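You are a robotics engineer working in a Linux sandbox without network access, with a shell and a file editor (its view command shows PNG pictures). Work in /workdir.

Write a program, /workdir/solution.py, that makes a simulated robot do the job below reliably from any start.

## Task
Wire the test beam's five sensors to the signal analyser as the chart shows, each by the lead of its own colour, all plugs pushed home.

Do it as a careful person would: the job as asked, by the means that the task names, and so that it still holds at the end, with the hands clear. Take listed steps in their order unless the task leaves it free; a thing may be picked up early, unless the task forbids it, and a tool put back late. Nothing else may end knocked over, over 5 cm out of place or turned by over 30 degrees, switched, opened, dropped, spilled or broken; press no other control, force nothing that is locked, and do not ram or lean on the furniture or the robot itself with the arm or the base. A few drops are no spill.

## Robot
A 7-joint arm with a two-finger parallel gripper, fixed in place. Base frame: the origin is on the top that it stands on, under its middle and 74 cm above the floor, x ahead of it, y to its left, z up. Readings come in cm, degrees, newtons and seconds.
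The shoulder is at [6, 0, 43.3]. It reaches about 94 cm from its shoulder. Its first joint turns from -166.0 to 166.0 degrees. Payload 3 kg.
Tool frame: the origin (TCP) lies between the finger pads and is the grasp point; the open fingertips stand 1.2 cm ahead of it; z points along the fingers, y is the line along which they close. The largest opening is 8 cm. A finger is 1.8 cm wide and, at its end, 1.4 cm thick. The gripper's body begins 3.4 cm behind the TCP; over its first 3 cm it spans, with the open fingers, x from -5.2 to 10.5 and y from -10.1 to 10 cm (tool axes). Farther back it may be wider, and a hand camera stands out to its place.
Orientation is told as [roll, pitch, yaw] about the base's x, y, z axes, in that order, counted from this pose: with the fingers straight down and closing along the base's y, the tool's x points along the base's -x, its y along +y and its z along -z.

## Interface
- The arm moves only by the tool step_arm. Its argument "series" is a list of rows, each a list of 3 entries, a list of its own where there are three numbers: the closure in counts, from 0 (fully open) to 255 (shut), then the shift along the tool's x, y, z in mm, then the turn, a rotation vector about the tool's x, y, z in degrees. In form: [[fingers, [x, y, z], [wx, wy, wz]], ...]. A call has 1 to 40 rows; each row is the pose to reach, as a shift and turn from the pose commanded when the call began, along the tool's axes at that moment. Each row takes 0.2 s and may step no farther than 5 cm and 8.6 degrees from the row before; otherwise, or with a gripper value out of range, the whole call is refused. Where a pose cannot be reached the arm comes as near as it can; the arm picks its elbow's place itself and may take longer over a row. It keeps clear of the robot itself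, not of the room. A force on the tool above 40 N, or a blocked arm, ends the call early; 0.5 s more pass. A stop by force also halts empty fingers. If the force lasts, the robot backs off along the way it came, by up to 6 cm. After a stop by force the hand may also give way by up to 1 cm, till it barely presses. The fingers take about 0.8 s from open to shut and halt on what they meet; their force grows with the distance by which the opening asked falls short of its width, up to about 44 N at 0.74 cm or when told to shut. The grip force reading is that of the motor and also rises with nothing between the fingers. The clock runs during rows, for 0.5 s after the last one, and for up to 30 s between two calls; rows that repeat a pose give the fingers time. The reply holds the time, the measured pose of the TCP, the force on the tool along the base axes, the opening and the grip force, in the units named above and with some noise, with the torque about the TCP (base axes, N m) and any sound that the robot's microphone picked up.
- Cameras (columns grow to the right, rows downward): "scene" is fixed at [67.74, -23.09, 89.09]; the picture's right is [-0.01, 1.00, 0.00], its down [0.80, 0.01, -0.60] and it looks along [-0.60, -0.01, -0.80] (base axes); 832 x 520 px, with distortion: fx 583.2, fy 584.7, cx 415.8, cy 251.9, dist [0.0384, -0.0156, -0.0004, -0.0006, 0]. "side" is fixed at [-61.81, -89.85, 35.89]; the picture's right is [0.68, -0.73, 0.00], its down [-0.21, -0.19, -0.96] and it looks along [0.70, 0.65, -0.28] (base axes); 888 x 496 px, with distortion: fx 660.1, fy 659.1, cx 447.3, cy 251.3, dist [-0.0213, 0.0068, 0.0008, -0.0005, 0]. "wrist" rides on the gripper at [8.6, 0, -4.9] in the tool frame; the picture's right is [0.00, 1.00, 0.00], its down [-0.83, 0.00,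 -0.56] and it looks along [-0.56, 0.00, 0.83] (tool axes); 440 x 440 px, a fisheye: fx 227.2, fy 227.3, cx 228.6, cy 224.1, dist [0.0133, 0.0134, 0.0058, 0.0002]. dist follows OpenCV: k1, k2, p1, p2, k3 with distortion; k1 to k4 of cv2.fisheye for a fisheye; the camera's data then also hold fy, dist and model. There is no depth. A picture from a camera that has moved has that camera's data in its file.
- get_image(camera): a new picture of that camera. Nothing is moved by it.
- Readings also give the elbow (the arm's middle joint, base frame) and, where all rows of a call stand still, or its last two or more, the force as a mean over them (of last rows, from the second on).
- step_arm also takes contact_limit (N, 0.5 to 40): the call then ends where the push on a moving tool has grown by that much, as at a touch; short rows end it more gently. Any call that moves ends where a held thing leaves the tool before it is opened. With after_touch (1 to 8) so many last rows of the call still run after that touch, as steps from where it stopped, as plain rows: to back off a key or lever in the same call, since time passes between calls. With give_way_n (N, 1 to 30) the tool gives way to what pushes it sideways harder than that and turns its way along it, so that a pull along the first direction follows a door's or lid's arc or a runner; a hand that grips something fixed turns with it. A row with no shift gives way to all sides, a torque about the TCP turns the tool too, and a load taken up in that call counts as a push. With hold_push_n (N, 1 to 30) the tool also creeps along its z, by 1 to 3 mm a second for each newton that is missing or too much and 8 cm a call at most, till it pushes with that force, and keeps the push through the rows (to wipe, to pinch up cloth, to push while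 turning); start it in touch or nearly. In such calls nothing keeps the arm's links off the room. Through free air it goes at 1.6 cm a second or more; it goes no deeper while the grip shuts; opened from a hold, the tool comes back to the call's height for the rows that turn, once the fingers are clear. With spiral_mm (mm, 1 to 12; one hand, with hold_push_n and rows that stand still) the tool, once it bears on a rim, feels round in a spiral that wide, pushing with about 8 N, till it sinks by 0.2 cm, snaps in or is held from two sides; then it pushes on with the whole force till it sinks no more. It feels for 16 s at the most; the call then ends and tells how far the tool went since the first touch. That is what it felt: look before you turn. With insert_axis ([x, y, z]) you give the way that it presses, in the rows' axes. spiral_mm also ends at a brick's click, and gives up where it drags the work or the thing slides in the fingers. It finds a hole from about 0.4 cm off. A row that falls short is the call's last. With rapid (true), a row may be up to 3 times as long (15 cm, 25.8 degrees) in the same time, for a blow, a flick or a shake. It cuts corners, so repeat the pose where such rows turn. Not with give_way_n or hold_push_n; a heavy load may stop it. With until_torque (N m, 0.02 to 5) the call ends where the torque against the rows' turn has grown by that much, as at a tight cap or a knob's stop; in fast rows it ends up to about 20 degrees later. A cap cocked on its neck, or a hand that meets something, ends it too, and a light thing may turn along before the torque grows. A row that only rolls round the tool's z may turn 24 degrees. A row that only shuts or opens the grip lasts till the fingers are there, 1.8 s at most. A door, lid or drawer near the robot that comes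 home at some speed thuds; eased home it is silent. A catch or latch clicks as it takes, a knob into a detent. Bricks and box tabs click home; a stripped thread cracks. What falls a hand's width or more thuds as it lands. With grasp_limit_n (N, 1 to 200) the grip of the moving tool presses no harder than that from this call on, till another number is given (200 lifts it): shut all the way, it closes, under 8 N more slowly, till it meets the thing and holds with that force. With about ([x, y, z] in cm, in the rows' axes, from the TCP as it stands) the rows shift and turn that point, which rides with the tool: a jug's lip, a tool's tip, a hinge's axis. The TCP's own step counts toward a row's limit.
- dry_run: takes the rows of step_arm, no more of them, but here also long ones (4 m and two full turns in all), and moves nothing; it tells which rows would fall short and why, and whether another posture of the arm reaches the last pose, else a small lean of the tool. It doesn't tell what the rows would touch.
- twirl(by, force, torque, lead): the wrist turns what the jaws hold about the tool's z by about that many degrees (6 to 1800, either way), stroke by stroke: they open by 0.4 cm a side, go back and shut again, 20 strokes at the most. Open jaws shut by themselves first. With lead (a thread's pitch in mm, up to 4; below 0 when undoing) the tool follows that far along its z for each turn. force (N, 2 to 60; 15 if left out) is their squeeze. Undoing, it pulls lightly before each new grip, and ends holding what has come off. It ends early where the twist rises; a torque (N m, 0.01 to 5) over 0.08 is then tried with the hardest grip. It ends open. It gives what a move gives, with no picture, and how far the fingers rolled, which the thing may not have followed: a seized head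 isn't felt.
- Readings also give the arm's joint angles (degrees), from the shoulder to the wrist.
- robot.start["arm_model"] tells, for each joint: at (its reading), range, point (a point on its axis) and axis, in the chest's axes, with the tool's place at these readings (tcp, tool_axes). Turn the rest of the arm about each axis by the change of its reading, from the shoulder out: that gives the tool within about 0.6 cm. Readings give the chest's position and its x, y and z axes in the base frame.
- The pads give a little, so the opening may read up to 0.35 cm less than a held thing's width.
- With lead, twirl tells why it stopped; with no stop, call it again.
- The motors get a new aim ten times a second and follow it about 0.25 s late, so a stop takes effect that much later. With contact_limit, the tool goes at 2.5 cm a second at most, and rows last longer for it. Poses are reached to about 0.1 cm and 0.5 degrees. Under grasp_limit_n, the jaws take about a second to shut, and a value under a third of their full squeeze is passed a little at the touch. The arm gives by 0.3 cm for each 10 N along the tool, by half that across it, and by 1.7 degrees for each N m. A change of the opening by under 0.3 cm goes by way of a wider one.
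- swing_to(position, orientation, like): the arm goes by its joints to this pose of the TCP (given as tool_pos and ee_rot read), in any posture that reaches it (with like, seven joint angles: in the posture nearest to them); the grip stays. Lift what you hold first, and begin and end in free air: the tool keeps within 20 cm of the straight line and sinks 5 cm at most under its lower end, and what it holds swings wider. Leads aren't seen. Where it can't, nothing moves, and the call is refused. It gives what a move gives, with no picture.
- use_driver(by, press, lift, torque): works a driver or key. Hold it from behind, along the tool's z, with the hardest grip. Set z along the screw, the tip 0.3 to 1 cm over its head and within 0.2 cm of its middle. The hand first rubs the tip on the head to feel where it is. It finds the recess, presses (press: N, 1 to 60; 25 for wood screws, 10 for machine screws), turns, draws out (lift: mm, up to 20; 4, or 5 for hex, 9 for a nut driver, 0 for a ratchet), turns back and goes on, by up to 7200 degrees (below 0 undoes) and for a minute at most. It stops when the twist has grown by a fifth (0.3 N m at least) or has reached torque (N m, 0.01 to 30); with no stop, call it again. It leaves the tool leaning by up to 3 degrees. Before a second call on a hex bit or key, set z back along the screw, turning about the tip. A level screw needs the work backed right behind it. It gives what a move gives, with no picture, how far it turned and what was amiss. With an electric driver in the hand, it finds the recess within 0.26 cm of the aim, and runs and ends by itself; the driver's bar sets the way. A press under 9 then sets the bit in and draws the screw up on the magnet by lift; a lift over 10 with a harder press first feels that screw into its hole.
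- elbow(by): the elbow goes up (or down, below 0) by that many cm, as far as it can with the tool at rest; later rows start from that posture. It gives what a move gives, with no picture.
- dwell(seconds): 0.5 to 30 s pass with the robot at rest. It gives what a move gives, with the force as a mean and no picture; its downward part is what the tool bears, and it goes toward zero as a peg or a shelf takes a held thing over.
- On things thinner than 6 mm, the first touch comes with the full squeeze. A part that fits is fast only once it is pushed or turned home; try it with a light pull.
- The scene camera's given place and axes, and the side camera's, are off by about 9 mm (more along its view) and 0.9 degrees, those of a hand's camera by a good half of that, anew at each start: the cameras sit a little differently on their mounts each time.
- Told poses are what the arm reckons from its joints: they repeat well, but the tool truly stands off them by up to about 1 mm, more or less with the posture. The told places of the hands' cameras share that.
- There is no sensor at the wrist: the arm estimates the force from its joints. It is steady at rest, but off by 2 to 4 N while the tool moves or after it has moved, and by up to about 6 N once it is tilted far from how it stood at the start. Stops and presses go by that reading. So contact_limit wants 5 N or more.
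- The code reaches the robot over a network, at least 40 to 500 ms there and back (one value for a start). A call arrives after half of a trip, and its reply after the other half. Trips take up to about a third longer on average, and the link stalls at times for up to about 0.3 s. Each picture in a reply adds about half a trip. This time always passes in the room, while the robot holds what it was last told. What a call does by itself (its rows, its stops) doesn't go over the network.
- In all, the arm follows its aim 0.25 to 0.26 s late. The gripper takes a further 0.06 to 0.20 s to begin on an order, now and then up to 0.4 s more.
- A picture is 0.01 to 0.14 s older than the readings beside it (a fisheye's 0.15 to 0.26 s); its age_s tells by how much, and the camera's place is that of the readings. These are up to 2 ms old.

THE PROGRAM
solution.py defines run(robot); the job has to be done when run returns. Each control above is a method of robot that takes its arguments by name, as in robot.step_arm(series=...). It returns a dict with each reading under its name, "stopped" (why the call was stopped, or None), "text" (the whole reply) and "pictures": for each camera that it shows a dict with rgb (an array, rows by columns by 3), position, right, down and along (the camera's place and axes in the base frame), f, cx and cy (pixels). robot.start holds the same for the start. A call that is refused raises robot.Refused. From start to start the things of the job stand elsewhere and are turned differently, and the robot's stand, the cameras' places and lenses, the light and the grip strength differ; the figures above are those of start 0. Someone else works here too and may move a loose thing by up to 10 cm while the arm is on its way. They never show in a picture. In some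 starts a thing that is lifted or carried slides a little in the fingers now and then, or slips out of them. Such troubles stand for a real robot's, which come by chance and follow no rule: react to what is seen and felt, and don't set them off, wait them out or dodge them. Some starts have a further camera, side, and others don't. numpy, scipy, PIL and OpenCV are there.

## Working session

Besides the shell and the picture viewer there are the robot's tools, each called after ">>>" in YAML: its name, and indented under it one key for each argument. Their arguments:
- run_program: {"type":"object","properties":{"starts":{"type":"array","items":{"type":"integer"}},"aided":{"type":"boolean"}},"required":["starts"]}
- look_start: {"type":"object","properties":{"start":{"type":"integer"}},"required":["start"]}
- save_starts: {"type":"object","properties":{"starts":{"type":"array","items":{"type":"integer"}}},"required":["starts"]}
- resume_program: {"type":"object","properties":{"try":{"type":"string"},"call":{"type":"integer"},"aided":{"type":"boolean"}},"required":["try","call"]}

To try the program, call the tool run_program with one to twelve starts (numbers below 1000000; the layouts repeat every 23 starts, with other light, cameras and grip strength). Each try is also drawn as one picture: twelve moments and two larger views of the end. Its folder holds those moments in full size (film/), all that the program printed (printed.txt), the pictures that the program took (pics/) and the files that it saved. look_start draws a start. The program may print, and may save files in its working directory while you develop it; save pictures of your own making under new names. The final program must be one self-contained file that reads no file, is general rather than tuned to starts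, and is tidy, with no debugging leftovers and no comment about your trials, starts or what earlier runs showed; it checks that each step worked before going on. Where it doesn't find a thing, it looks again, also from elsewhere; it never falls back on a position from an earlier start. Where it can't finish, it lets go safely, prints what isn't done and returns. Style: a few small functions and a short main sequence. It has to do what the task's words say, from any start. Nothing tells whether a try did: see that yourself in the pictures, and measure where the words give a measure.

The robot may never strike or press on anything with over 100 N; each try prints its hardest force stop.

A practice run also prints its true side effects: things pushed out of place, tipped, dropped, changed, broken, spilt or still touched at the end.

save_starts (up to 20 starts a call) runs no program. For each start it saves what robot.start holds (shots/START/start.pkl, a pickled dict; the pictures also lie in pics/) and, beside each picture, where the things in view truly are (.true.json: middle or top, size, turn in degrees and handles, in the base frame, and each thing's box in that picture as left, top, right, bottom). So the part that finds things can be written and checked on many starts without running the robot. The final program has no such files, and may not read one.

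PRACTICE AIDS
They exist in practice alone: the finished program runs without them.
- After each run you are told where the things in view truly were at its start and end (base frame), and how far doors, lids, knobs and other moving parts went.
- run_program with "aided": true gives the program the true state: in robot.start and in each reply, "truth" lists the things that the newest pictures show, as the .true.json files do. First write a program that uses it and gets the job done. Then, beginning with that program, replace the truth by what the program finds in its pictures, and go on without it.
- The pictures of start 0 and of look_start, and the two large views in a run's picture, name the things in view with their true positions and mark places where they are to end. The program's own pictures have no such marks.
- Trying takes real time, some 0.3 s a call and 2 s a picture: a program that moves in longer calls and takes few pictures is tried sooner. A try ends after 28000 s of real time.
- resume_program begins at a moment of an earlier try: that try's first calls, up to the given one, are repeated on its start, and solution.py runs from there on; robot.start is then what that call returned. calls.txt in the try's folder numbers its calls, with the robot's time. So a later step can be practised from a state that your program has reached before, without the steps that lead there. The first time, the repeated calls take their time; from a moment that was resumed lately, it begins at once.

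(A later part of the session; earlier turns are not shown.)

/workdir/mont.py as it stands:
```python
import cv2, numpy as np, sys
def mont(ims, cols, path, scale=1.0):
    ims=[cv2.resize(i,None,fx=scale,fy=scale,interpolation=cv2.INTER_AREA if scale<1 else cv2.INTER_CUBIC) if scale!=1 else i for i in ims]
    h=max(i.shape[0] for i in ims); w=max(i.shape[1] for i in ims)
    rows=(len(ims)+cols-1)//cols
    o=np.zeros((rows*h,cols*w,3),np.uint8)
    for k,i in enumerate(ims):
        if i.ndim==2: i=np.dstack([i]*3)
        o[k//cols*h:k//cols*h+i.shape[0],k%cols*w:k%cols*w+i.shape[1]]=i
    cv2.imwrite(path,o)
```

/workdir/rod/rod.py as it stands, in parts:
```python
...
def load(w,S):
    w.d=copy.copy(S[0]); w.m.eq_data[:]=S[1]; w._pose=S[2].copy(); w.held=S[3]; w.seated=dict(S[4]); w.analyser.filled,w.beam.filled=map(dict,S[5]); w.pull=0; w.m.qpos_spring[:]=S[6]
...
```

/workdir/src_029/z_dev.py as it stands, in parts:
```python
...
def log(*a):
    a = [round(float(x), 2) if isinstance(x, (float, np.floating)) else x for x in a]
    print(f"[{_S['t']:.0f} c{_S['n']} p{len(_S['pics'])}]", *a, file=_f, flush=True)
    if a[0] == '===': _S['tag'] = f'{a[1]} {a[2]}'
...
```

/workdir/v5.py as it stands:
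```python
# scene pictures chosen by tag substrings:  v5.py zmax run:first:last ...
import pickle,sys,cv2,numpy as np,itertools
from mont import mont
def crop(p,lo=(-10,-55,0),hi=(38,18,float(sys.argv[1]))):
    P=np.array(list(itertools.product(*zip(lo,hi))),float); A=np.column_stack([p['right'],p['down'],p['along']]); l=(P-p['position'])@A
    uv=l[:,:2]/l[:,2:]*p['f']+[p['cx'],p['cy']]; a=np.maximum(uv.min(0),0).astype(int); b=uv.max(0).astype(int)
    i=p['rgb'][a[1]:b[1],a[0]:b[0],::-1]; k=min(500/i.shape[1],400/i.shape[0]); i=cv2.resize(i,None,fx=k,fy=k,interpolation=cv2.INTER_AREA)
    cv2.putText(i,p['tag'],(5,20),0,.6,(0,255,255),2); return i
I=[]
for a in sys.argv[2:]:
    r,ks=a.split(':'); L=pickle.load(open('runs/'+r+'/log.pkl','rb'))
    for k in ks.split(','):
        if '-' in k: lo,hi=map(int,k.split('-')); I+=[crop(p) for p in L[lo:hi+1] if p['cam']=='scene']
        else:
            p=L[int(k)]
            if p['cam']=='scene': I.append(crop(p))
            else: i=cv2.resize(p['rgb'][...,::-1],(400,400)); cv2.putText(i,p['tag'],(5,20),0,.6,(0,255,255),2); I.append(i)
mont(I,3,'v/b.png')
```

```bash
cd /workdir; python v5.py 14 029_start157:25,27,28,29,30,55; python - <<'E'
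import pickle,glob
for d in sorted(glob.glob('/workdir/runs/02[679]_*')):
    L=pickle.load(open(d+'/log.pkl','rb')); t=L[-1]['truth'] or []
    print(d[14:],[(x['name'][0],x['centre'][0]) for x in t if 'lead' in x['name'] and x['centre'][0]<20.6])
print([x for x in t if 'lead' in x['name']][:2])
E
```

```text
026_start47 []
026_start49 []
026_start50 []
026_start52 []
026_start54 []
026_start56 []
026_start57 []
026_start59 []
026_start60 []
026_start61 []
026_start62 []
026_start68 []
027_start101 []
027_start103 [('b', 18.8)]
027_start104 []
027_start107 [('w', 17.5)]
027_start109 [('r', -6.6), ('y', 9.3), ('g', -8.4), ('b', 18.7), ('w', 6.6)]
027_start110 []
027_start111 []
027_start112 []
027_start113 []
027_start115 []
027_start117 []
027_start122 [('b', 17.5), ('w', 12.2)]
029_start109 []
029_start111 []
029_start117 []
029_start122 [('r', 20.1), ('b', 20.5), ('w', 17.6)]
029_start139 []
029_start140 []
029_start141 []
029_start145 [('r', 20.2), ('y', 19.2), ('w', 17.7)]
029_start147 []
029_start149 []
029_start155 []
029_start157 [('y', 19.1)]
[{'name': 'red lead', 'centre': [21.7, -5.3, 7.2], 'corners': [[21.3, -20.3, 9.0], [23.0, -20.0, 7.2], [22.5, 13.0, 9.0], [22.4, 12.9, 10.7]], 'top_z': 11.2}, {'name': 'yellow lead', 'centre': [19.1, -7.8, 10.4], 'corners': [[22.3, -23.2, 8.6], [22.3, -23.2, 8.6], [22.4, 8.1, 9.1], [22.0, 7.9, 11.1]], 'top_z': 13.5}]
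```

View /workdir/v/b.png

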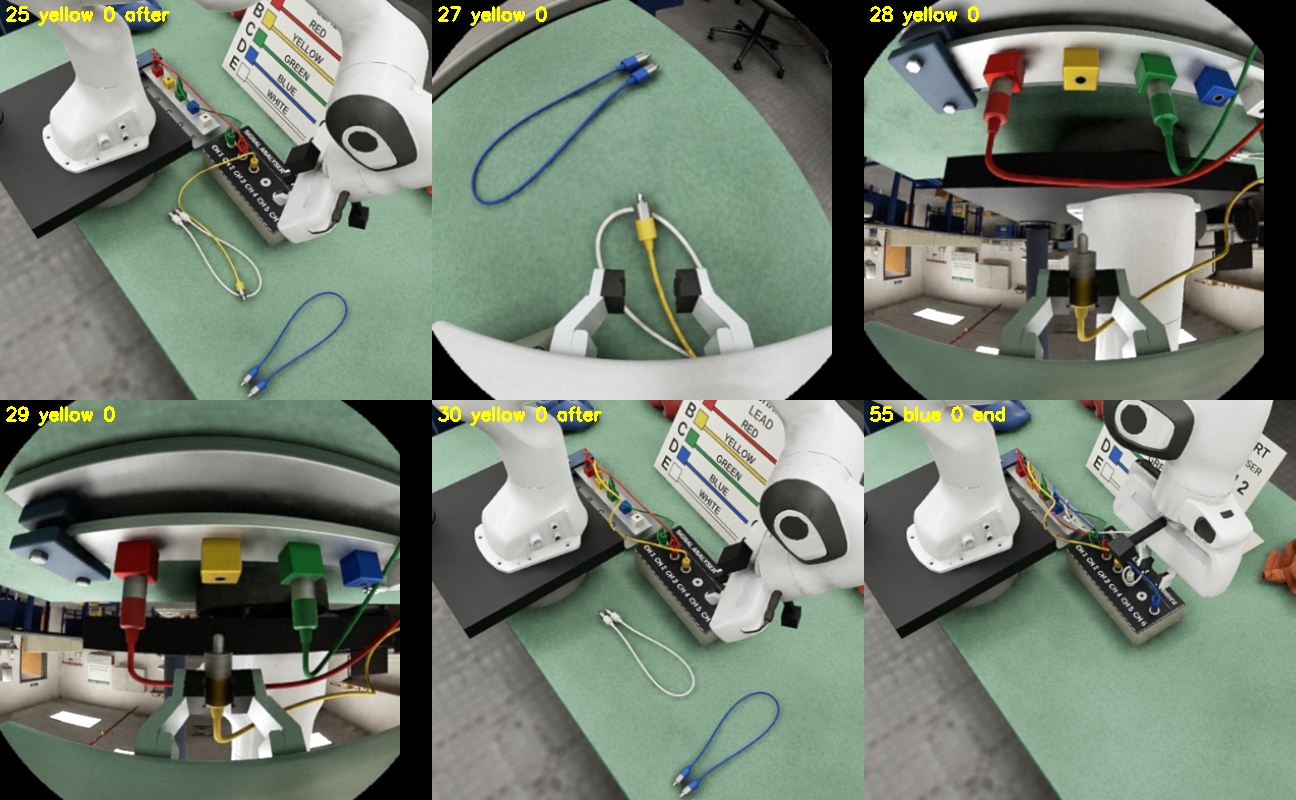

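```bash
cd /workdir; grep -hE "TROUBLE|NOTE|MOVED|OUT" runs/02[1-9]*/log.txt | sed -E 's/^\[[^]]*\] //; s/(red|green|blue|white|yellow)/C/; s/row [0-9]+/row/; s/[-0-9.]+/#/g' | cut -c1-110 | sort | uniq -c | sort -rn | head -24; grep -l MOVED runs/*/log.txt; grep -lE "left the tool|leaves the tool|slipped" runs/*/moves.txt runs/*/log.txt | head; ls -d runs/0* | sed 's/.*start//' | sort -n | uniq | tr '\n' ' '; cat k7.py | head -20
```

```text
     47 TROUBLE plug_next_end the C plug was hemmed in
     24 TROUBLE plug_next_end the C plug is not where it was
     20 NOTE step_arm stopped in row: it sank and bears again, or is held from two sides; the commanded pose is now th
     14 TROUBLE plug_next_end the C plug is not held well
     12 NOTE step_arm None ['heard: pop']
      7 TROUBLE plug_next_end a plug did not go into its socket
      3 TROUBLE survey the sockets were not found
      2 TROUBLE survey a pose is out of reach
      2 TROUBLE free_hand a pose is out of reach
      1 TROUBLE plug_next_end no loose C plug was found
      1 TROUBLE plug_next_end a pose is out of reach
      1 OUT # #
runs/016_start2/log.txt
runs/016_start22/log.txt
runs/014_start12/moves.txt
runs/014_start0/log.txt
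runs/014_start12/log.txt
0 1 2 3 5 7 8 12 17 18 19 20 22 47 49 50 51 52 54 55 56 57 59 60 61 62 63 67 68 101 103 104 107 109 110 111 112 113 115 117 122 139 140 141 145 147 149 155 157 import re,glob,numpy as np
exec(''.join(open(f).read() for f in sorted(glob.glob('src/[a-y]_*.py'))))
def log(*a): pass
seen={}
for f in sorted(glob.glob('runs/*/log.txt')):
    s=int(re.search(r'start(\d+)',f)[1]); L=[x for x in open(f) if 'survey [' in x]
    if not L: continue
    v=[np.array([float(y) for y in x.split()]) for x in re.findall(r'\[([-\d\. ]+)\]',L[0])]
    if len(v)>=4 and len(v[3])>=3: seen[s%23]=v
import pickle; pickle.dump(seen,open('lay.pkl','wb'))
for k in sorted(seen):
    m,a,b,c=seen[k][:4]
    B=Bench(None); B.analyser.pose,B.beam.pose,B.chart=a,b,c
    for i in range(4): B.analyser.filled[i]=0
    for i in range(3): B.beam.filled[i]=0
    az=waiting_pose(B,B.beam,4,-.85)[3]; out=[]
    for lean in (12,0,-10):
        ok=[e for e in np.arange(0,8,.25) if hand_clearance(plugging_pose(B.beam.socket(4)+[e,-2,-.9],az,-.85,lean),[chart_box(c)])>0]
        out.append(max(ok) if ok else None)
    print(k,a.round(1),b.round(1),c.round(0),round(az-b[3]-90),out,(B.analyser.socket(0)-B.beam.socket(4)).round(1)[:2])
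```

```bash
cd /workdir; grep -h MOVED runs/016_start2/log.txt runs/016_start22/log.txt | cut -c1-150; grep -hE "left the tool|leaves the tool|slipped" runs/014_start12/moves.txt runs/014_start0/log.txt runs/014_start12/log.txt | cut -c1-260 | head -5; python - <<'E'
import pickle,glob,numpy as np
names=set()
for d in sorted(glob.glob('/workdir/runs/02[35679]_*')):
    L=pickle.load(open(d+'/log.pkl','rb')); last={}; ev=[]; begun=set()
    for i,p in enumerate(L):
        tag=p['tag'].split(); cur=tag[1] if i>6 else None
        begun.add(cur)
        for t in p['truth'] or []:
            n=t['name']; names.add(n)
            if 'plug' in n: continue
            c=np.array(t['centre'])
            if n in last and np.linalg.norm(c-last[n])>2.5 and n.split()[0] not in begun: ev.append((i,n,(c-last[n]).round(1).tolist()))
            last[n]=c
    if ev: print(d[14:],ev)
print(names)
E
```

```text
[236 c93 p19] MOVED [ 22.63 -25.71   5.27 -88.67] [ 22.48 -21.76   5.27 -88.66]
[333 c135 p28] MOVED [ 22.48 -21.76   5.27 -88.66] [ 22.51 -25.81   5.27 -88.54]
[572 c239 p51] MOVED [ 22.51 -25.81   5.27 -88.54] [ 22.51 -21.73   5.27 -88.55]
[740 c313 p62] MOVED [ 22.51 -21.73   5.27 -88.55] [ 22.5  -25.79   5.27 -88.67]
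[799 c337 p67] MOVED [ 22.5  -25.79   5.27 -88.67] [ 22.4  -21.82   5.27 -88.47]
[217 c91 p19] MOVED [ 23.27 -24.52   5.29 -88.83] [ 23.21 -20.53   5.29 -88.78]
[354 c156 p33] MOVED [ 23.21 -20.53   5.29 -88.78] [ 23.23 -24.54   5.29 -88.82]
[446 c198 p43] MOVED [ 23.23 -24.54   5.29 -88.82] [ 23.18 -20.47   5.29 -88.67]
[482 c214 p48] MOVED [ 23.18 -20.47   5.29 -88.67] [ 23.23 -24.56   5.29 -88.82]
784 step_arm  2002.8 [24.11, -15.01, 9.25] [0.3, -45.0, -164.4] [0.4, 1.4, -1.2] 0.0 [103, -37, -137, 152, -64, 66, -165] stopped in row 3: the held thing left the tool; the commanded pose is now the measured one 
[766 c324 p65] TROUBLE the white plug slipped
[2003 c784 p146] NOTE step_arm stopped in row 3: the held thing left the tool; the commanded pose is now the measured one []
stopped in row 3: the held thing left the tool; the commanded pose is now the measured one
[2003 c784 p146] TROUBLE stopped in row 3: the held thing left the tool; the commanded pose is now the measured one
023_start17 [(8, 'red lead', [-2.4, 1.0, -0.1])]
025_start47 [(8, 'red lead', [-2.5, 0.4, -0.1]), (11, 'red lead', [3.6, -0.9, 0.0]), (14, 'red lead', [2.6, -0.4, 0.0]), (17, 'white lead', [-4.4, -0.8, 0.1]), (38, 'white lead', [2.9, -0.1, 0.0]), (53, 'white lead', [5.1, 0.4, 0.0])]
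025_start63 [(8, 'red lead', [-1.2, -2.5, -0.1])]
026_start59 [(32, 'blue lead', [0.1, -3.9, 0.0])]
029_start109 [(8, 'red lead', [-1.5, -3.0, -0.1])]
029_start155 [(8, 'red lead', [-7.4, -2.7, -2.8])]
{'white lead', 'yellow lead', 'signal analyser', 'blue plug', 'desk lamp switch', 'knurled thumb nut', 'green lead', 'green plug', 'safety goggles', 'channel chart', 'desk lamp', 'red lead', 'sensor test beam', 'yellow plug', 'blue lead', 'white plug', 'red plug'}
```

```bash
cd /workdir; python - <<'E'
import pickle,cv2
from mont import mont
I=[]
for r,ks in (('029_start155',(6,7,10,14)),('029_start109',(7,10)),):
    L=pickle.load(open(f'runs/{r}/log.pkl','rb'))
    for k in ks:
        i=cv2.resize(L[k]['rgb'][...,::-1],(480,480)); cv2.putText(i,r[-3:]+' '+L[k]['tag'],(5,20),0,.6,(0,255,255),2); I.append(i)
        print(r,k,[(t['name'],t['centre']) for t in L[k]['truth'] if t['name'].startswith('red')])
mont(I,3,'v/b.png')
E
grep -E "close|spot" runs/029_start155/log.txt | head -5; sed -n '/^2[2-9] /p;/^3[0-4] /p' runs/029_start155/moves.txt | cut -c1-100
```

```text
029_start155 6 [('red lead', [-6.6, -36.8, 0.4]), ('red plug', [-8.9, -23.9, 0.7]), ('red plug', [-4.8, -23.9, 0.7])]
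029_start155 7 [('red lead', [-6.6, -36.8, 0.4]), ('red plug', [-8.9, -23.9, 0.7]), ('red plug', [-4.8, -23.9, 0.7])]
029_start155 10 [('red lead', [-14.0, -39.5, -2.4]), ('red plug', [-10.0, -24.6, 0.7]), ('red plug', [-3.8, -35.9, 0.7])]
029_start155 14 [('red lead', [-14.0, -39.5, -2.4]), ('red plug', [-10.0, -24.6, 0.7]), ('red plug', [-3.8, -35.9, 0.7])]
029_start109 7 [('red lead', [-6.6, -36.8, 0.4]), ('red plug', [-8.9, -23.9, 0.7]), ('red plug', [-4.8, -23.9, 0.7])]
029_start109 10 [('red lead', [-8.1, -39.8, 0.3]), ('red plug', [-10.3, -24.2, 0.7]), ('red plug', [-4.5, -30.3, 0.7])]
[60 c26 p8] close [ -3.93 -16.92  61.5 ] 0.92 (10, 45, 0)
[70 c30 p8] spot [  1.93 -50.71 235.  ]
[144 c53 p12] close [  1.77 -48.65 241.5 ] 0.93 (0, 45, 0)
[208 c76 p16] close [ -3.73 -35.8   46.5 ] 0.91 (0, 45, 0)
[220 c80 p16] spot [  2.85 -53.07 235.  ]
22 dwell {'seconds': 0.5} 50.5 [14.02, -40.98, 21.95] [-0.2, 20.0, 0.3] [2.1, -1.3, 1.6] 8.0 [-124, 
24 step_arm  58.0 [-5.02, -20.78, 7.21] [0.0, 45.3, -104.5] [1.3, 0.5, 0.2] 2.55 [-136, 32, 17, 148,
25 dwell {'seconds': 0.5} 59.5 [-5.02, -20.78, 7.22] [0.0, 45.3, -104.5] [1.2, 0.5, 0.4] 2.55 [-136,
27 step_arm  62.4 [-4.29, -17.72, 3.39] [0.1, 44.9, -108.1] [2.5, -1.4, 1.8] 2.55 [-136, 39, 12, 149
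28 step_arm {'contact_limit': 7} 66.7 [-4.4, -17.73, 1.76] [0.2, 44.5, -108.6] [0.9, 0.7, 0.3] 2.55 
29 step_arm  68.6 [-4.4, -17.74, 1.76] [0.2, 44.5, -108.6] [1.8, 1.1, 1.2] 1.25 [-135, 42, 11, 148, 
30 step_arm  70.4 [-5.36, -20.99, 7.09] [-0.1, 45.0, -108.8] [1.3, -0.3, 0.0] 1.25 [-137, 33, 16, 14
31 step_arm  77.0 [-4.02, -37.12, 51.95] [-0.1, 20.4, -108.4] [0.5, 0.7, -2.3] 1.25 [-137, -20, 27, 
32 step_arm  85.2 [-1.45, -59.91, 50.14] [0.1, -14.7, 99.6] [0.2, 0.2, 0.1] 1.25 [-114, 19, 22, 82, 
33 step_arm  91.1 [10.16, -44.04, 35.0] [0.0, -30.0, 114.2] [0.1, -0.1, -1.9] 1.25 [-106, 6, 26, 122
34 step_arm  96.8 [22.15, -21.13, 16.99] [0.1, -44.7, 176.6] [1.6, -2.1, -0.8] 1.25 [-88, 16, 46, 15
```

View /workdir/v/b.png

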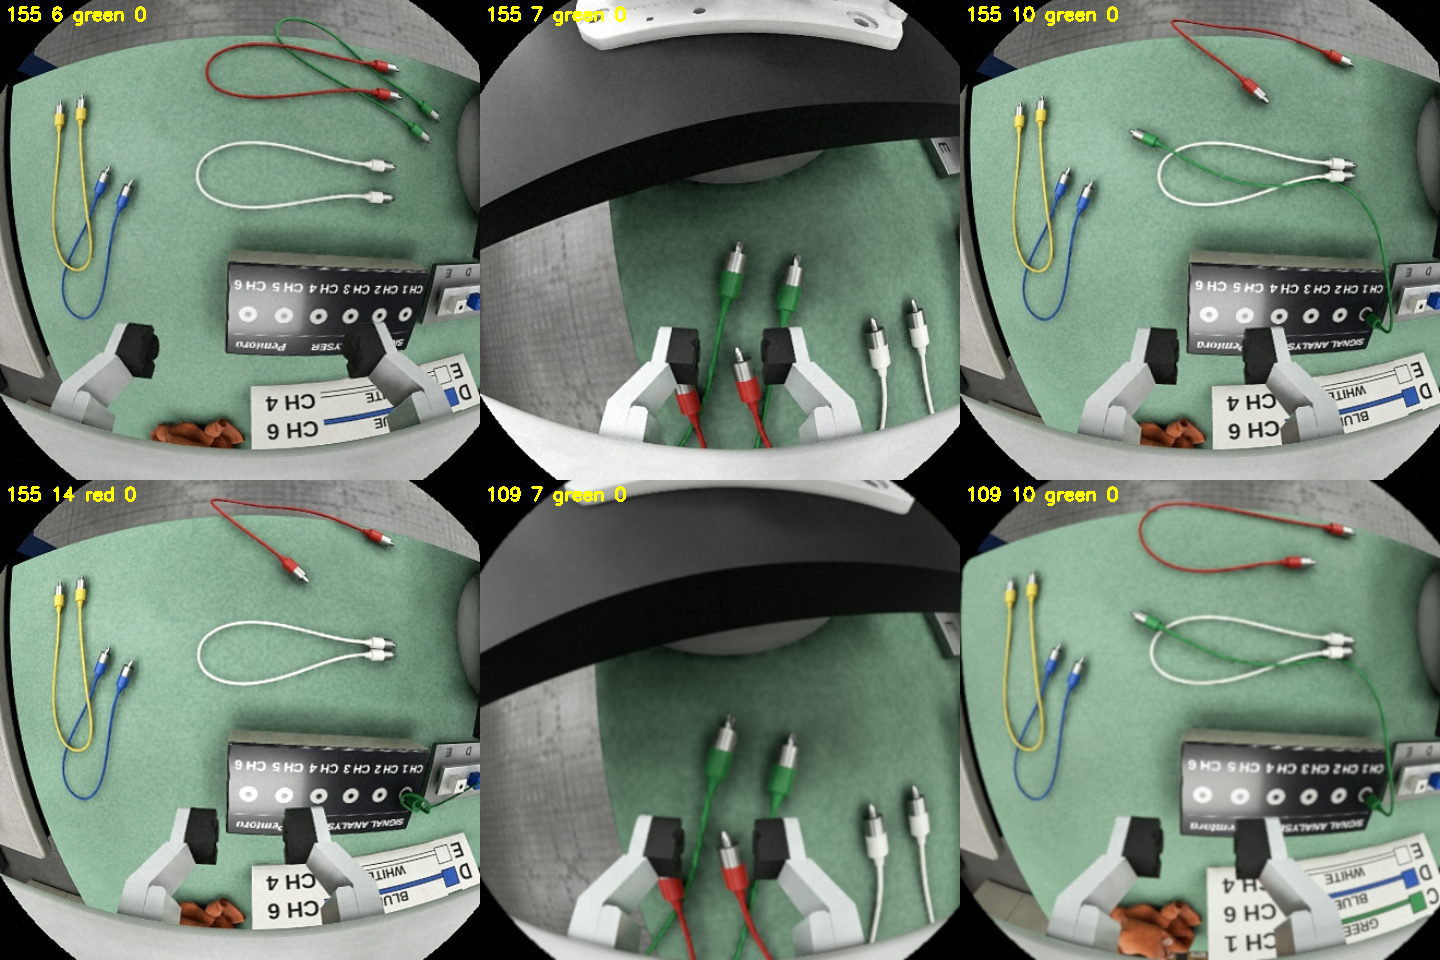

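```bash
cd /workdir && wc -l src/*.py && cat mk.sh && cat src/h_job.py
```

```text
  133 src/a_geo.py
  108 src/b_sock.py
  149 src/c_plug.py
   85 src/d_chart.py
  104 src/e_arm.py
   50 src/f_room.py
  134 src/g_bench.py
  474 src/h_job.py
   39 src/z_dev.py
 1276 total
cat src/[a-z]_*.py > solution.py && python -c "import ast;ast.parse(open('solution.py').read())" && wc -l solution.py


# ---------------------------------------------------------------- picking a plug up

TILT = 45
OPENING = 2.1
GRIP_POINT = -.65
SAFE_HEIGHT = 18
# Ways to grip a lying plug, as (yaw, tilt, roll). A slanted grasp is fit for plugging in; the others only move it.
SLANTED = [(yaw, TILT, 0) for yaw in (0, 10, -10, 20, -20, 30, -30, 40, -40)]
UPRIGHT = [(flip + yaw, tilt, roll) for roll, yaw, tilt, flip in
           product((0, 10, -10), (0, 20, -20, 40, -40, 60, -60), (0, 20, -20), (0, 180))]


def opening(yaw):
    return OPENING + 2.6 * abs(np.sin(np.radians(yaw)))


def grasp_pose(plug, yaw=0, tilt=TILT, roll=0):
    """The hand round the body of a plug (x, y, azimuth) that lies on the table, fingertips just over it."""
    pose = hand_pose(np.r_[plug[:2], 0] + GRIP_POINT * heading(plug[2]), plug[2] + yaw, tilt, roll)
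    fingertips = np.array(list(product((-1, 1), (-1, 1), [1]))) * [.9, opening(yaw) / 2 + 1.2, 1.2]
    height = .11 - (fingertips @ hand_axes(pose).T)[:, 2].min()
    sideways = (height - PLUG_RADIUS) * np.tan(np.radians(roll)) * heading(pose[3] - 90)
    return shifted(pose, height * UP + sideways - .21 * tilt / TILT * heading(pose[3]))


def over(grasp):
    return shifted(grasp, 5.5 * UP - 3.5 * grasp[4] / TILT * heading(grasp[3]))


def at_height(pose, height):
    return np.r_[pose[:2], height, pose[3:]]


def grasp_room(grasp, boxes):
    if not 100 < winding(grasp) < 335:
        return -1
    return min(hand_clearance(pose, boxes) for pose in (grasp, shifted(grasp, 2 * UP), over(grasp)))


def finger_room(bench, view, plug, style):
    """The sideways shift of a grasp that keeps the fingertips off other things, and how much is still under them."""
    grasp = grasp_pose(plug, *style)
    ahead, side = heading(grasp[3]), heading(grasp[3] - 90)
    along, across = grid(np.arange(-.8, 1.25, .1), np.arange(-4.5, 4.51, .05)).transpose(2, 0, 1)
    points = np.r_[grasp[:2], .5] + along[..., None] * ahead + across[..., None] * side
    foreign = np.abs((points[..., :2] - plug[:2]) @ heading(plug[2] + 90)[:2]) > PLUG_RADIUS + .25
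    clutter = (bench.clutter(view, points) * foreign).mean(0)
    shifts = np.arange(-.3, .31, .05)
    under = np.array([clutter[abs(abs(across[0] - shift) - opening(style[0]) / 2 - .75) < .8].mean()
                      for shift in shifts])
    best = np.argmin(under + .1 * abs(shifts))
    return shifts[best] * side, under[best]


def twin_on_left(plug, plugs):
    """Held by such a plug, a lead hangs with a twist that can make its other end land on its pin."""
    return any(.5 < (other[:2] - plug[:2]) @ heading(plug[2] + 90)[:2] < 7 for other, _ in plugs)


def fitting_style(plug, styles, boxes, room=.8):
    return next((style for style in styles if grasp_room(grasp_pose(plug, *style), boxes) > room), None)


def grasp_options(bench, view, plugs):
    """(plug, style) for those of the plugs that the hand can get at, the best first."""
    options = []
    for plug, score in plugs:
        style = fitting_style(plug, SLANTED + UPRIGHT, bench.boxes())
        if style:
            cost = (10 * finger_room(bench, view, plug, style)[1] + 30 * max(.76 - score, 0) + 2 * bench.misses(plug)
                    + (abs(style[0]) / 10 if style in SLANTED else 5) + 2.5 * twin_on_left(plug, plugs))
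            options.append((cost, plug, style))
    log('options', options)
    return [option[1:] for option in sorted(options, key=lambda option: option[0])]


def come_over(arm, pose):
    arm.move(at_height(pose, max(min(arm.place[2], SAFE_HEIGHT), pose[2])), pose, ease=3)


def set_down(arm, pose):
    """Lowers the fingertips to the pose unless something is under them; gives how far above it they stopped."""
    arm.move(shifted(pose, 1.8 * UP), ease=3)
    arm.glide(pose, step=.12, contact_limit=7)
    log('down', arm.place[2] - pose[2], arm.reply['stopped'])
    return arm.place[2] - pose[2]


def flatten(bench, plug, style):
    """Presses the cable down just behind a plug, since a stiff lead can prop its plug up on the pin."""
    arm, press = bench.arm, shifted(grasp_pose(plug, *style), .45 * UP - 3.5 * heading(plug[2]))
    if hand_clearance(press, bench.boxes()) > .8:
        arm.aim_fingers(0)
        arm.move(at_height(press, SAFE_HEIGHT), shifted(press, 7 * UP + 2 * heading(plug[2])), ease=3)
        arm.glide(shifted(press, 1.2 * UP), step=.5, contact_limit=9)
        arm.glide(press, step=.15, contact_limit=7)
        log('flattened', arm.place - press[:3])
        arm.move(shifted(arm.pose, 4 * UP))


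def rake(bench, view, colour, plug):
    """Pushes the cable of a plug that the fingers cannot get round aside, so that the plug comes to lie freer."""
    arm, boxes, strokes = bench.arm, bench.boxes(), []
    places = PlugFinder(view, colour, bench.table_tint).cable(plug, 16)[3:]
    for (far, place), side in product(enumerate(places), (90, -90)):
        way = heading(place[2] + side)
        tips, goal = np.r_[place[:2], .3] - 2.1 * way, plug + 5 * way
        under, ahead = level_grid(tips, 1.2, .2), level_grid(np.r_[plug[:2], .5] + 3 * way, 1.8, .2)
        cost = (5 * bench.clutter(view, under).mean() + 6 * bench.clutter(view, ahead).mean() + far / 30
                + (goal[0] < -8) + (distance(np.array([[*goal[:2], 1]]), boxes)[0] < 7))
        for facing in (0, 180, 90, -90):
            start = hand_pose(tips + 1.02 * UP, place[2] + side + facing, 0)
            if min(grasp_room(start, boxes), grasp_room(shifted(start, 7 * way), boxes)) > .8:
                strokes.append((cost, start, 7 * way))
    if strokes:
        cost, start, stroke = min(strokes, key=lambda stroke: stroke[0])
        log('rake', plug, start, stroke, cost)
        arm.aim_fingers(0)
        come_over(arm, over(start))
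        set_down(arm, start)
        arm.glide(shifted(arm.pose, stroke), step=.5, contact_limit=12)
        arm.move(over(arm.pose))


def pick_up(bench, colour, plug, style):
    """Takes a close look at the plug and lifts it; gives how far it lies from the TCP, or None if it is hemmed in."""
    arm, watch = bench.arm, over(grasp_pose(plug, *style))
    arm.aim_fingers(opening(style[0]))
    come_over(arm, watch)
    view = arm.look()
    plug, score = PlugFinder(view, colour, bench.table_tint).near(plug, 1.6)
    style = fitting_style(plug, SLANTED * (style in SLANTED) + [style], bench.boxes(), .4)
    log('close', plug, score, style)
    if score < .55 or not style or abs(wrap(plug[2] + style[0] - watch[3])) > 35:
        raise Trouble(f'the {colour} plug is not where it was')
    shift, under = finger_room(bench, view, plug, style)
    grasp = shifted(grasp_pose(plug, *style), shift)
    log('under', shift, under)
    arm.aim_fingers(opening(style[0]))
    height = set_down(arm, grasp)
    if height > .9:
        arm.move(over(grasp))
        return None
    arm.set_fingers(0)
    log('gripped', height, arm.width)
    bench.held = style, max(height, 0)
    arm.move(over(grasp))
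    if style not in SLANTED or height > .4 or not 1.15 < arm.width < 1.4:
        raise Trouble(f'the {colour} plug is not held well')
    return PLUG_RADIUS - grasp[2] - height


def take_plug(bench, colour, failures):
    """Picks a loose plug of the lead up; gives how far it lies from the TCP."""
    view, plugs = bench.loose_plugs(colour)
    options = grasp_options(bench, view, plugs)
    plug, style = options[0] if options else (plugs[0][0], None)
    bench.missed.append(plug)
    if style and (failures or any(bench.seated(colour))):
        flatten(bench, plug, style)
    drop = pick_up(bench, colour, plug, style) if style else None
    if drop is None:
        rake(bench, view, colour, plug)
        raise Trouble(f'the {colour} plug was hemmed in')
    bench.missed.clear()
    return drop


def free_spot(bench, colour, style=SLANTED[0], ignored=None):
    """A clear place (x, y, azimuth) for a plug whose lead runs from there to its channel with little slack."""
    socket, boxes = bench.analyser.socket(bench.channels[colour]), bench.boxes()

    def cost(spot):
        return (100 * bench.crowding(spot, ignored) + .7 * max(3 - spot[0], 0) + max(-57 - spot[1], 0)
                + abs(spot[2] - 220) / 15 + abs(np.linalg.norm(spot[:2] - socket[:2]) - 32) / 8
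                + 10 * (min(grasp_room(grasp_pose(spot, *way), boxes) for way in {SLANTED[0], style}) < 3))

    return min((np.r_[(socket + reach * heading(azimuth))[:2], azimuth]
                for reach, azimuth in product(range(26, 37, 2), range(195, 246, 5))), key=cost)


def lay_down(bench, colour):
    """Puts the plug that the hand holds on a clear place."""
    arm, (style, height) = bench.arm, bench.held
    spot = free_spot(bench, colour, style)
    grasp = shifted(grasp_pose(spot, *style), height * UP)
    arm.move(at_height(shifted(grasp, -6 * heading(spot[2])), SAFE_HEIGHT), shifted(grasp, 3 * UP), ease=3)
    arm.glide(grasp, step=.2, contact_limit=7)
    arm.set_fingers(arm.width + 1.2)
    arm.move(over(grasp))


# ---------------------------------------------------------------- carrying it

HANGING_HEIGHT = 52
# How a hanging lead is laid down: how far its upper end is past the place for the lower one, its height, the tilt
LANDING = [(-7, 48, -15), (-4, 43, -15), (5, 40, -20), (12, 35, -30)]
# The way round a lead's first plug: the place as counted from its socket, the azimuth, the tilt, the roll
ROUND = [([-11, -22, 16], 240, 25, -15), ([7, -18, 18], 245, 20, -22), ([9, -4, 18], 255, 10, -25),
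         ([7, 9, 18], 290, -25, -15)]
# That way goes on till it is this far from the first plug, which draws the slack out
SNUG = 33


def outward_at(place, tilt=TILT - 90):
    """The hand at a place, turned as far outwards as the last joint allows."""
    return hand_pose(place, min(azimuth_of(place) + 372, 345), tilt)


def lay_out(bench, colour, above):
    """Lifts the lead clear, turns the hand round, and lays the far end on a clear place on the way to a socket."""
    arm, spot = bench.arm, free_spot(bench, colour, ignored=colour)
    log('spot', spot)
    start = unwound(arm.pose)
    middle = np.clip(start[:2] - 14 * heading(start[3])[:2], [-4, -60], [10, -37 - 6 * (start[3] > 200)])
    arm.move(hand_pose([*middle, HANGING_HEIGHT], min(start[3], 200), min(start[4], 20)), step=2.5, ease=6)
    ways = [outward_at(np.r_[spot[:2], height] - past * heading(spot[2]), tilt) for past, height, tilt in LANDING]
    ways = [shifted(pose, 3.5 * heading(pose[3])) for pose in ways]
    arm.move(at_height(ways[0], HANGING_HEIGHT - 2), step=2, ease=6)
    arm.move(*ways[1:], step=1.5, ease=4)
    arm.move(at_height(shifted(above, 4 * heading(spot[2])), 24), above, step=2, ease=4)


def clear_of(boxes, pose):
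    """The pose, drawn towards the robot as far as the chart asks for."""
    drawn = (shifted(pose, [-back, 0, 0]) for back in range(9))
    return next((pose for pose in drawn if hand_clearance(pose, boxes) > .5), pose)


def way_round(bench, colour):
    first = bench.analyser.socket(bench.channels[colour]) * [1, 1, 0]
    return [clear_of(bench.boxes(), hand_pose(first + place, *angles)) for place, *angles in ROUND]


def lead_round(bench, colour, above):
    """Takes the second plug round the first one, so that the slack comes to lie on the side away from the robot."""
    arm, way = bench.arm, way_round(bench, colour)
    far = bench.analyser.socket(bench.channels[colour])[1] + SNUG
    beyond = [hand_pose([above[0] + 5, far, above[2]], 350, TILT - 90)] if far > above[1] + 1 else []
    last = [clear_of(bench.boxes(), pose) for pose in beyond + [shifted(above, [6, 0, 0])]]
    arm.move(at_height(arm.pose, 11), *way[:2], step=2.5, ease=3)
    arm.raise_elbow()
    arm.move(*way[2:], *last, above, step=2.5, ease=3)


def come_back(arm):
    """Brings the hand up and, from the rows of sockets, back over the open table."""
    pose = arm.pose
    if pose[0] > 15 and pose[4] < -30:
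        arm.move(at_height(pose, max(pose[2], 26)), outward_at([21, min(pose[1], -24), 27]),
                 outward_at([14, -41, 26]), ease=3)
    elif pose[2] < SAFE_HEIGHT - 2:
        arm.move(at_height(pose, SAFE_HEIGHT))


# ---------------------------------------------------------------- plugging it in

PIN_AHEAD = 2.3 - GRIP_POINT + .21
PIN_DEPTH = .95
# Ways of the pin's tip to a socket, as (away from the robot, along the row, up, lean); leaning keeps the hand's body off
# the other plugs and the chart. A cable that runs over the socket would be caught under the plug: a shove hooks it behind
# a sensor, a nudge holds it aside, a wipe moves a slack one.
STRAIGHT = [(0, 0, 1.2, 0)]
SHOVE = [(4.6, -2, 1, 25), (4.6, -2, -.9, 25), (2, -2, -.9, 12), (-2.2, -2, -.9, 12), (-2.2, -2, -1.4, 12),
         (-.9, -2, -1.4, 12), (0, -2, -1, 12), (0, -2, .3, 0), (0, 0, .3, 0)]
NUDGES = [[(x, 0, 1, lean), (x, 0, .05, lean), (0, 0, .05, 0)] for x, lean in ((3.2, 20), (-2, 0))]
WIPES = [[(x, y, 1, 0), (x, y, .05, 0), (-x, -y, .05, 0), (0, 0, .05, 0)]
         for x, y in ((2.2, 0), (0, 2), (-2.2, 0), (0, -2))]


def plugging_pose(tip, azimuth, drop, lean=0):
    """The hand with the pin's tip at a place; the plug's axis is `drop` from the TCP."""
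    place = tip + PIN_AHEAD * heading(azimuth, 90 + lean) - drop * heading(azimuth, lean)
    return hand_pose(place, azimuth, TILT - 90 + lean)


def waiting_pose(bench, row, index, drop):
    """The hand high over a socket: square to the row, unless the chart or other plugs would be in its way."""
    boxes = bench.boxes()

    def merit(azimuth):
        pose = shifted(plugging_pose(row.socket(index), azimuth, drop), -PIN_DEPTH * UP)
        return (min(hand_clearance(pose, boxes), .5) - abs(azimuth - square) / 100
                - max(wrap(azimuth - azimuth_of(pose)) - 45, 0) / 10)

    square = row.pose[3] + 90
    azimuth = max(square + np.arange(-35, 36, 5), key=merit)
    log('azimuth', azimuth - square, merit(azimuth))
    return shifted(plugging_pose(row.socket(index), azimuth, drop), 8.5 * UP - 1.5 * heading(azimuth))


def aim(bench, row, index, drop):
    """Looks down at the socket; gives the view and the socket's place."""
    arm = bench.arm
    view = arm.look()
    if row.follow(view):
        arm.move(waiting_pose(bench, row, index, drop), ease=3)
        view = arm.look()
    socket = row.spot(view, index, .6, EMPTY)
    log('socket', row.socket(index), None if socket is None else socket - row.socket(index), arm.width)
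    return view, row.socket(index) if socket is None else socket


def grasp_error(arm, view, drop, trust):
    """How much farther than planned the held plug sticks out and its tip lies towards the camera, and its swivel."""
    axes = unit([[1, 0, 1], [0, 1, 0], [1, 0, -1]]) @ arm.axes.T
    along, _, towards, swivel = fit_held_plug(view, arm.place + drop * axes[2], axes, trust)
    cos, sin, _ = heading(swivel)
    log('error', along, towards, swivel)
    return (SHOULDER + along) * cos - towards * sin - SHOULDER, (TIP + along) * sin + towards * cos, swivel


def approach(arm, row, socket, drop, way):
    """Takes the pin along a way to the socket; where it meets something, it comes straight from above instead."""
    azimuth, axes = arm.pose[3], turn((row.pose[3] + 90) * UP)
    poses = [plugging_pose(socket + axes @ place, azimuth, drop, lean) for *place, lean in way]
    above = plugging_pose(socket + 1.2 * UP, azimuth, drop)
    arm.move(at_height(poses[0], above[2] + 1.8), ease=3)
    if not arm.glide(*poses, step=.4, contact_limit=9):
        log('met', arm.place - above[:3], arm.reply['text'][-300:] if not arm.reply['stopped'] else '')
        arm.glide(at_height(arm.pose, above[2]), above, step=.4, contact_limit=20)


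def push_home(arm, touch, feel):
    """Pushes the pin down, and tells whether it landed on the rim; there it can feel round for the hole."""
    arm.heard('snap')
    arm.glide(shifted(touch, -(PIN_DEPTH + 1) * UP), step=.15, contact_limit=17)
    log('pushed', arm.place - touch[:3], arm.reply['force'], 'snap' in arm.sounds)
    on_rim = 'snap' not in arm.sounds and abs(arm.place[2] - touch[2] + .15) < .25
    if on_rim and feel:
        arm.glide(shifted(arm.pose, .2 * UP), contact_limit=15)
        arm.stand(2, hold_push_n=16, spiral_mm=4.5, insert_axis=(-UP @ arm.axes).tolist())
        log('spiral', arm.place - touch[:3], 'snap' in arm.sounds)
    return on_rim


def beside(seat):
    """The hand drawn back from a plug that stands in its socket."""
    return shifted(seat, 4.5 * UP + 2.8 * heading(seat[3]))


def ways_to(bench, row, index):
    """The ways to try, one after the other; the leads of the other sensors run over the last two."""
    crossed = {row.count - 1: [SHOVE, SHOVE], row.count - 2: NUDGES[:1]}.get(index, []) if row is bench.beam else []
    return crossed + [STRAIGHT] + NUDGES + WIPES


def plug_in(bench, row, index, drop):
    """Pushes the plug that is held over the socket home, and lets go. One that stops short has a cable under it."""
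    arm, (view, socket) = bench.arm, aim(bench, row, index, drop)
    if 'pop' in arm.sounds:
        raise Trouble('a plug came out on the way')
    ways, misses = ways_to(bench, row, index), 0
    out, _, swivel = grasp_error(arm, view, drop, 15)
    while ways and misses < 4 and abs(swivel) < 14 and arm.width > 1:
        touch = plugging_pose(socket + out * UP, arm.pose[3], drop)
        approach(arm, row, socket + out * UP, drop, ways[0])
        log('out', out)
        on_rim = push_home(arm, touch, feel=misses > 0)
        if arm.heard('snap') and (touch[2] - arm.place[2] > PIN_DEPTH - .1 or len(ways) == 1):
            row.filled[index] = shifted(arm.pose, -row.socket(index)), drop
            arm.set_fingers(OPENING + .5)
            return arm.move(beside(arm.pose))
        log('stuck', ways[0][0])
        arm.glide(at_height(arm.pose, touch[2] + 3), step=.3)
        out, aside, swivel = grasp_error(arm, arm.look(), drop, 1)
        if on_rim:
            drop, misses = drop + .85 * aside, misses + 1
        if not on_rim or misses > 1:
            ways.pop(0)
    raise Trouble('a plug did not go into its socket')


def pull_out(bench, row, index):
    """Takes a seated plug as it was held when it went in; gives how far it lies from the TCP."""
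    arm, (offset, drop) = bench.arm, row.filled[index]
    seat = shifted(offset, row.socket(index))
    arm.aim_fingers(OPENING + .5)
    arm.go_home()
    arm.move(outward_at([14, -41, 26]), outward_at([21, min(seat[1], -24), 27]), at_height(beside(seat), 26),
             beside(seat), ease=3)
    arm.move(seat, step=.4, contact_limit=10)
    arm.set_fingers(0)
    bench.held = SLANTED[0], 0
    arm.glide(shifted(arm.pose, 2.5 * UP), step=.25)
    if arm.heard('pop'):
        del row.filled[index]
    if index in row.filled or arm.width < 1:
        arm.set_fingers(OPENING + .5)
        raise Trouble('a plug could not be taken out again')
    come_back(arm)
    return drop


# ---------------------------------------------------------------- the job

ATTEMPTS = 16


def plug_next_end(bench, colour, failures):
    """Plugs the lead into its channel or, after that, its sensor; begins anew where it cannot go on."""
    (channel, sensor), (in_channel, in_sensor) = bench.ends(colour), bench.seated(colour)
    if in_sensor or in_channel and failures > 3:
        drop, in_channel = pull_out(bench, *(sensor if in_sensor else channel)), False
    else:
        drop = take_plug(bench, colour, failures)
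    carry, socket = (lead_round, sensor) if in_channel else (lay_out, channel)
    carry(bench, colour, waiting_pose(bench, *socket, drop))
    plug_in(bench, *socket, drop)


def free_hand(bench, colour):
    """Lays down whatever the hand still holds, and brings it back over the table."""
    arm = bench.arm
    if arm.closure == 255 and arm.width > .2:
        if bench.seated(colour)[0] and arm.place[0] > 15 and arm.place[2] > 5:
            arm.move(at_height(arm.pose, 19), *way_round(bench, colour)[::-1], step=2.5, ease=3)
        come_back(arm)
        lay_down(bench, colour)
    come_back(arm)


def let_go(bench):
    """Lets go of whatever is in the hand, as low down as it gets."""
    arm = bench.arm
    if arm.closure == 255 and arm.width > .2:
        arm.glide(at_height(arm.pose, 1.5), step=.5, contact_limit=7)
    arm.set_fingers(OPENING + .5)
    arm.glide(at_height(arm.pose, max(arm.place[2], 24)), step=1, contact_limit=20)


def withdraw(bench):
    bench.arm.move(at_height(HOME, 30), ease=2)


def attempt(bench, step, *arguments):
    """Tells whether the step worked."""
    try:
        step(bench, *arguments)
    except (Trouble, bench.arm.robot.Refused) as trouble:
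        log('TROUBLE', step.__name__, trouble)
        return False
    return True


def unwired(bench):
    """The leads that are not in at both ends, from the first channel on, since each is led round the ones before it."""
    return [colour for colour in sorted(bench.channels, key=bench.channels.get) if not all(bench.seated(colour))]


def wire(bench):
    left, failures = dict.fromkeys(bench.channels, ATTEMPTS), dict.fromkeys(bench.channels, 0)
    while colour := next((colour for colour in unwired(bench) if left[colour]), None):
        left[colour] -= 1
        log('===', colour, failures[colour])
        failures[colour] = 0 if attempt(bench, plug_next_end, colour, failures[colour]) else failures[colour] + 1
        if not attempt(bench, free_hand, colour):
            attempt(bench, let_go)
        snap(bench, 'after')
        if bench.arm.heard('pop') or not unwired(bench):
            attempt(bench, Bench.inspect)


def run(robot):
    bench = Bench(Arm(robot))
    if any(attempt(bench, Bench.survey, ROW_VIEWS[first:] + ROW_VIEWS[:first]) for first in range(len(ROW_VIEWS))):
        wire(bench)
        print(f'Not wired: {", ".join(unwired(bench))}.' if unwired(bench) else 'All five sensors are wired.')
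    else:
        print('Nothing is wired: the sockets or the chart could not be made out.')
    attempt(bench, withdraw)
    snap(bench, 'end')
```

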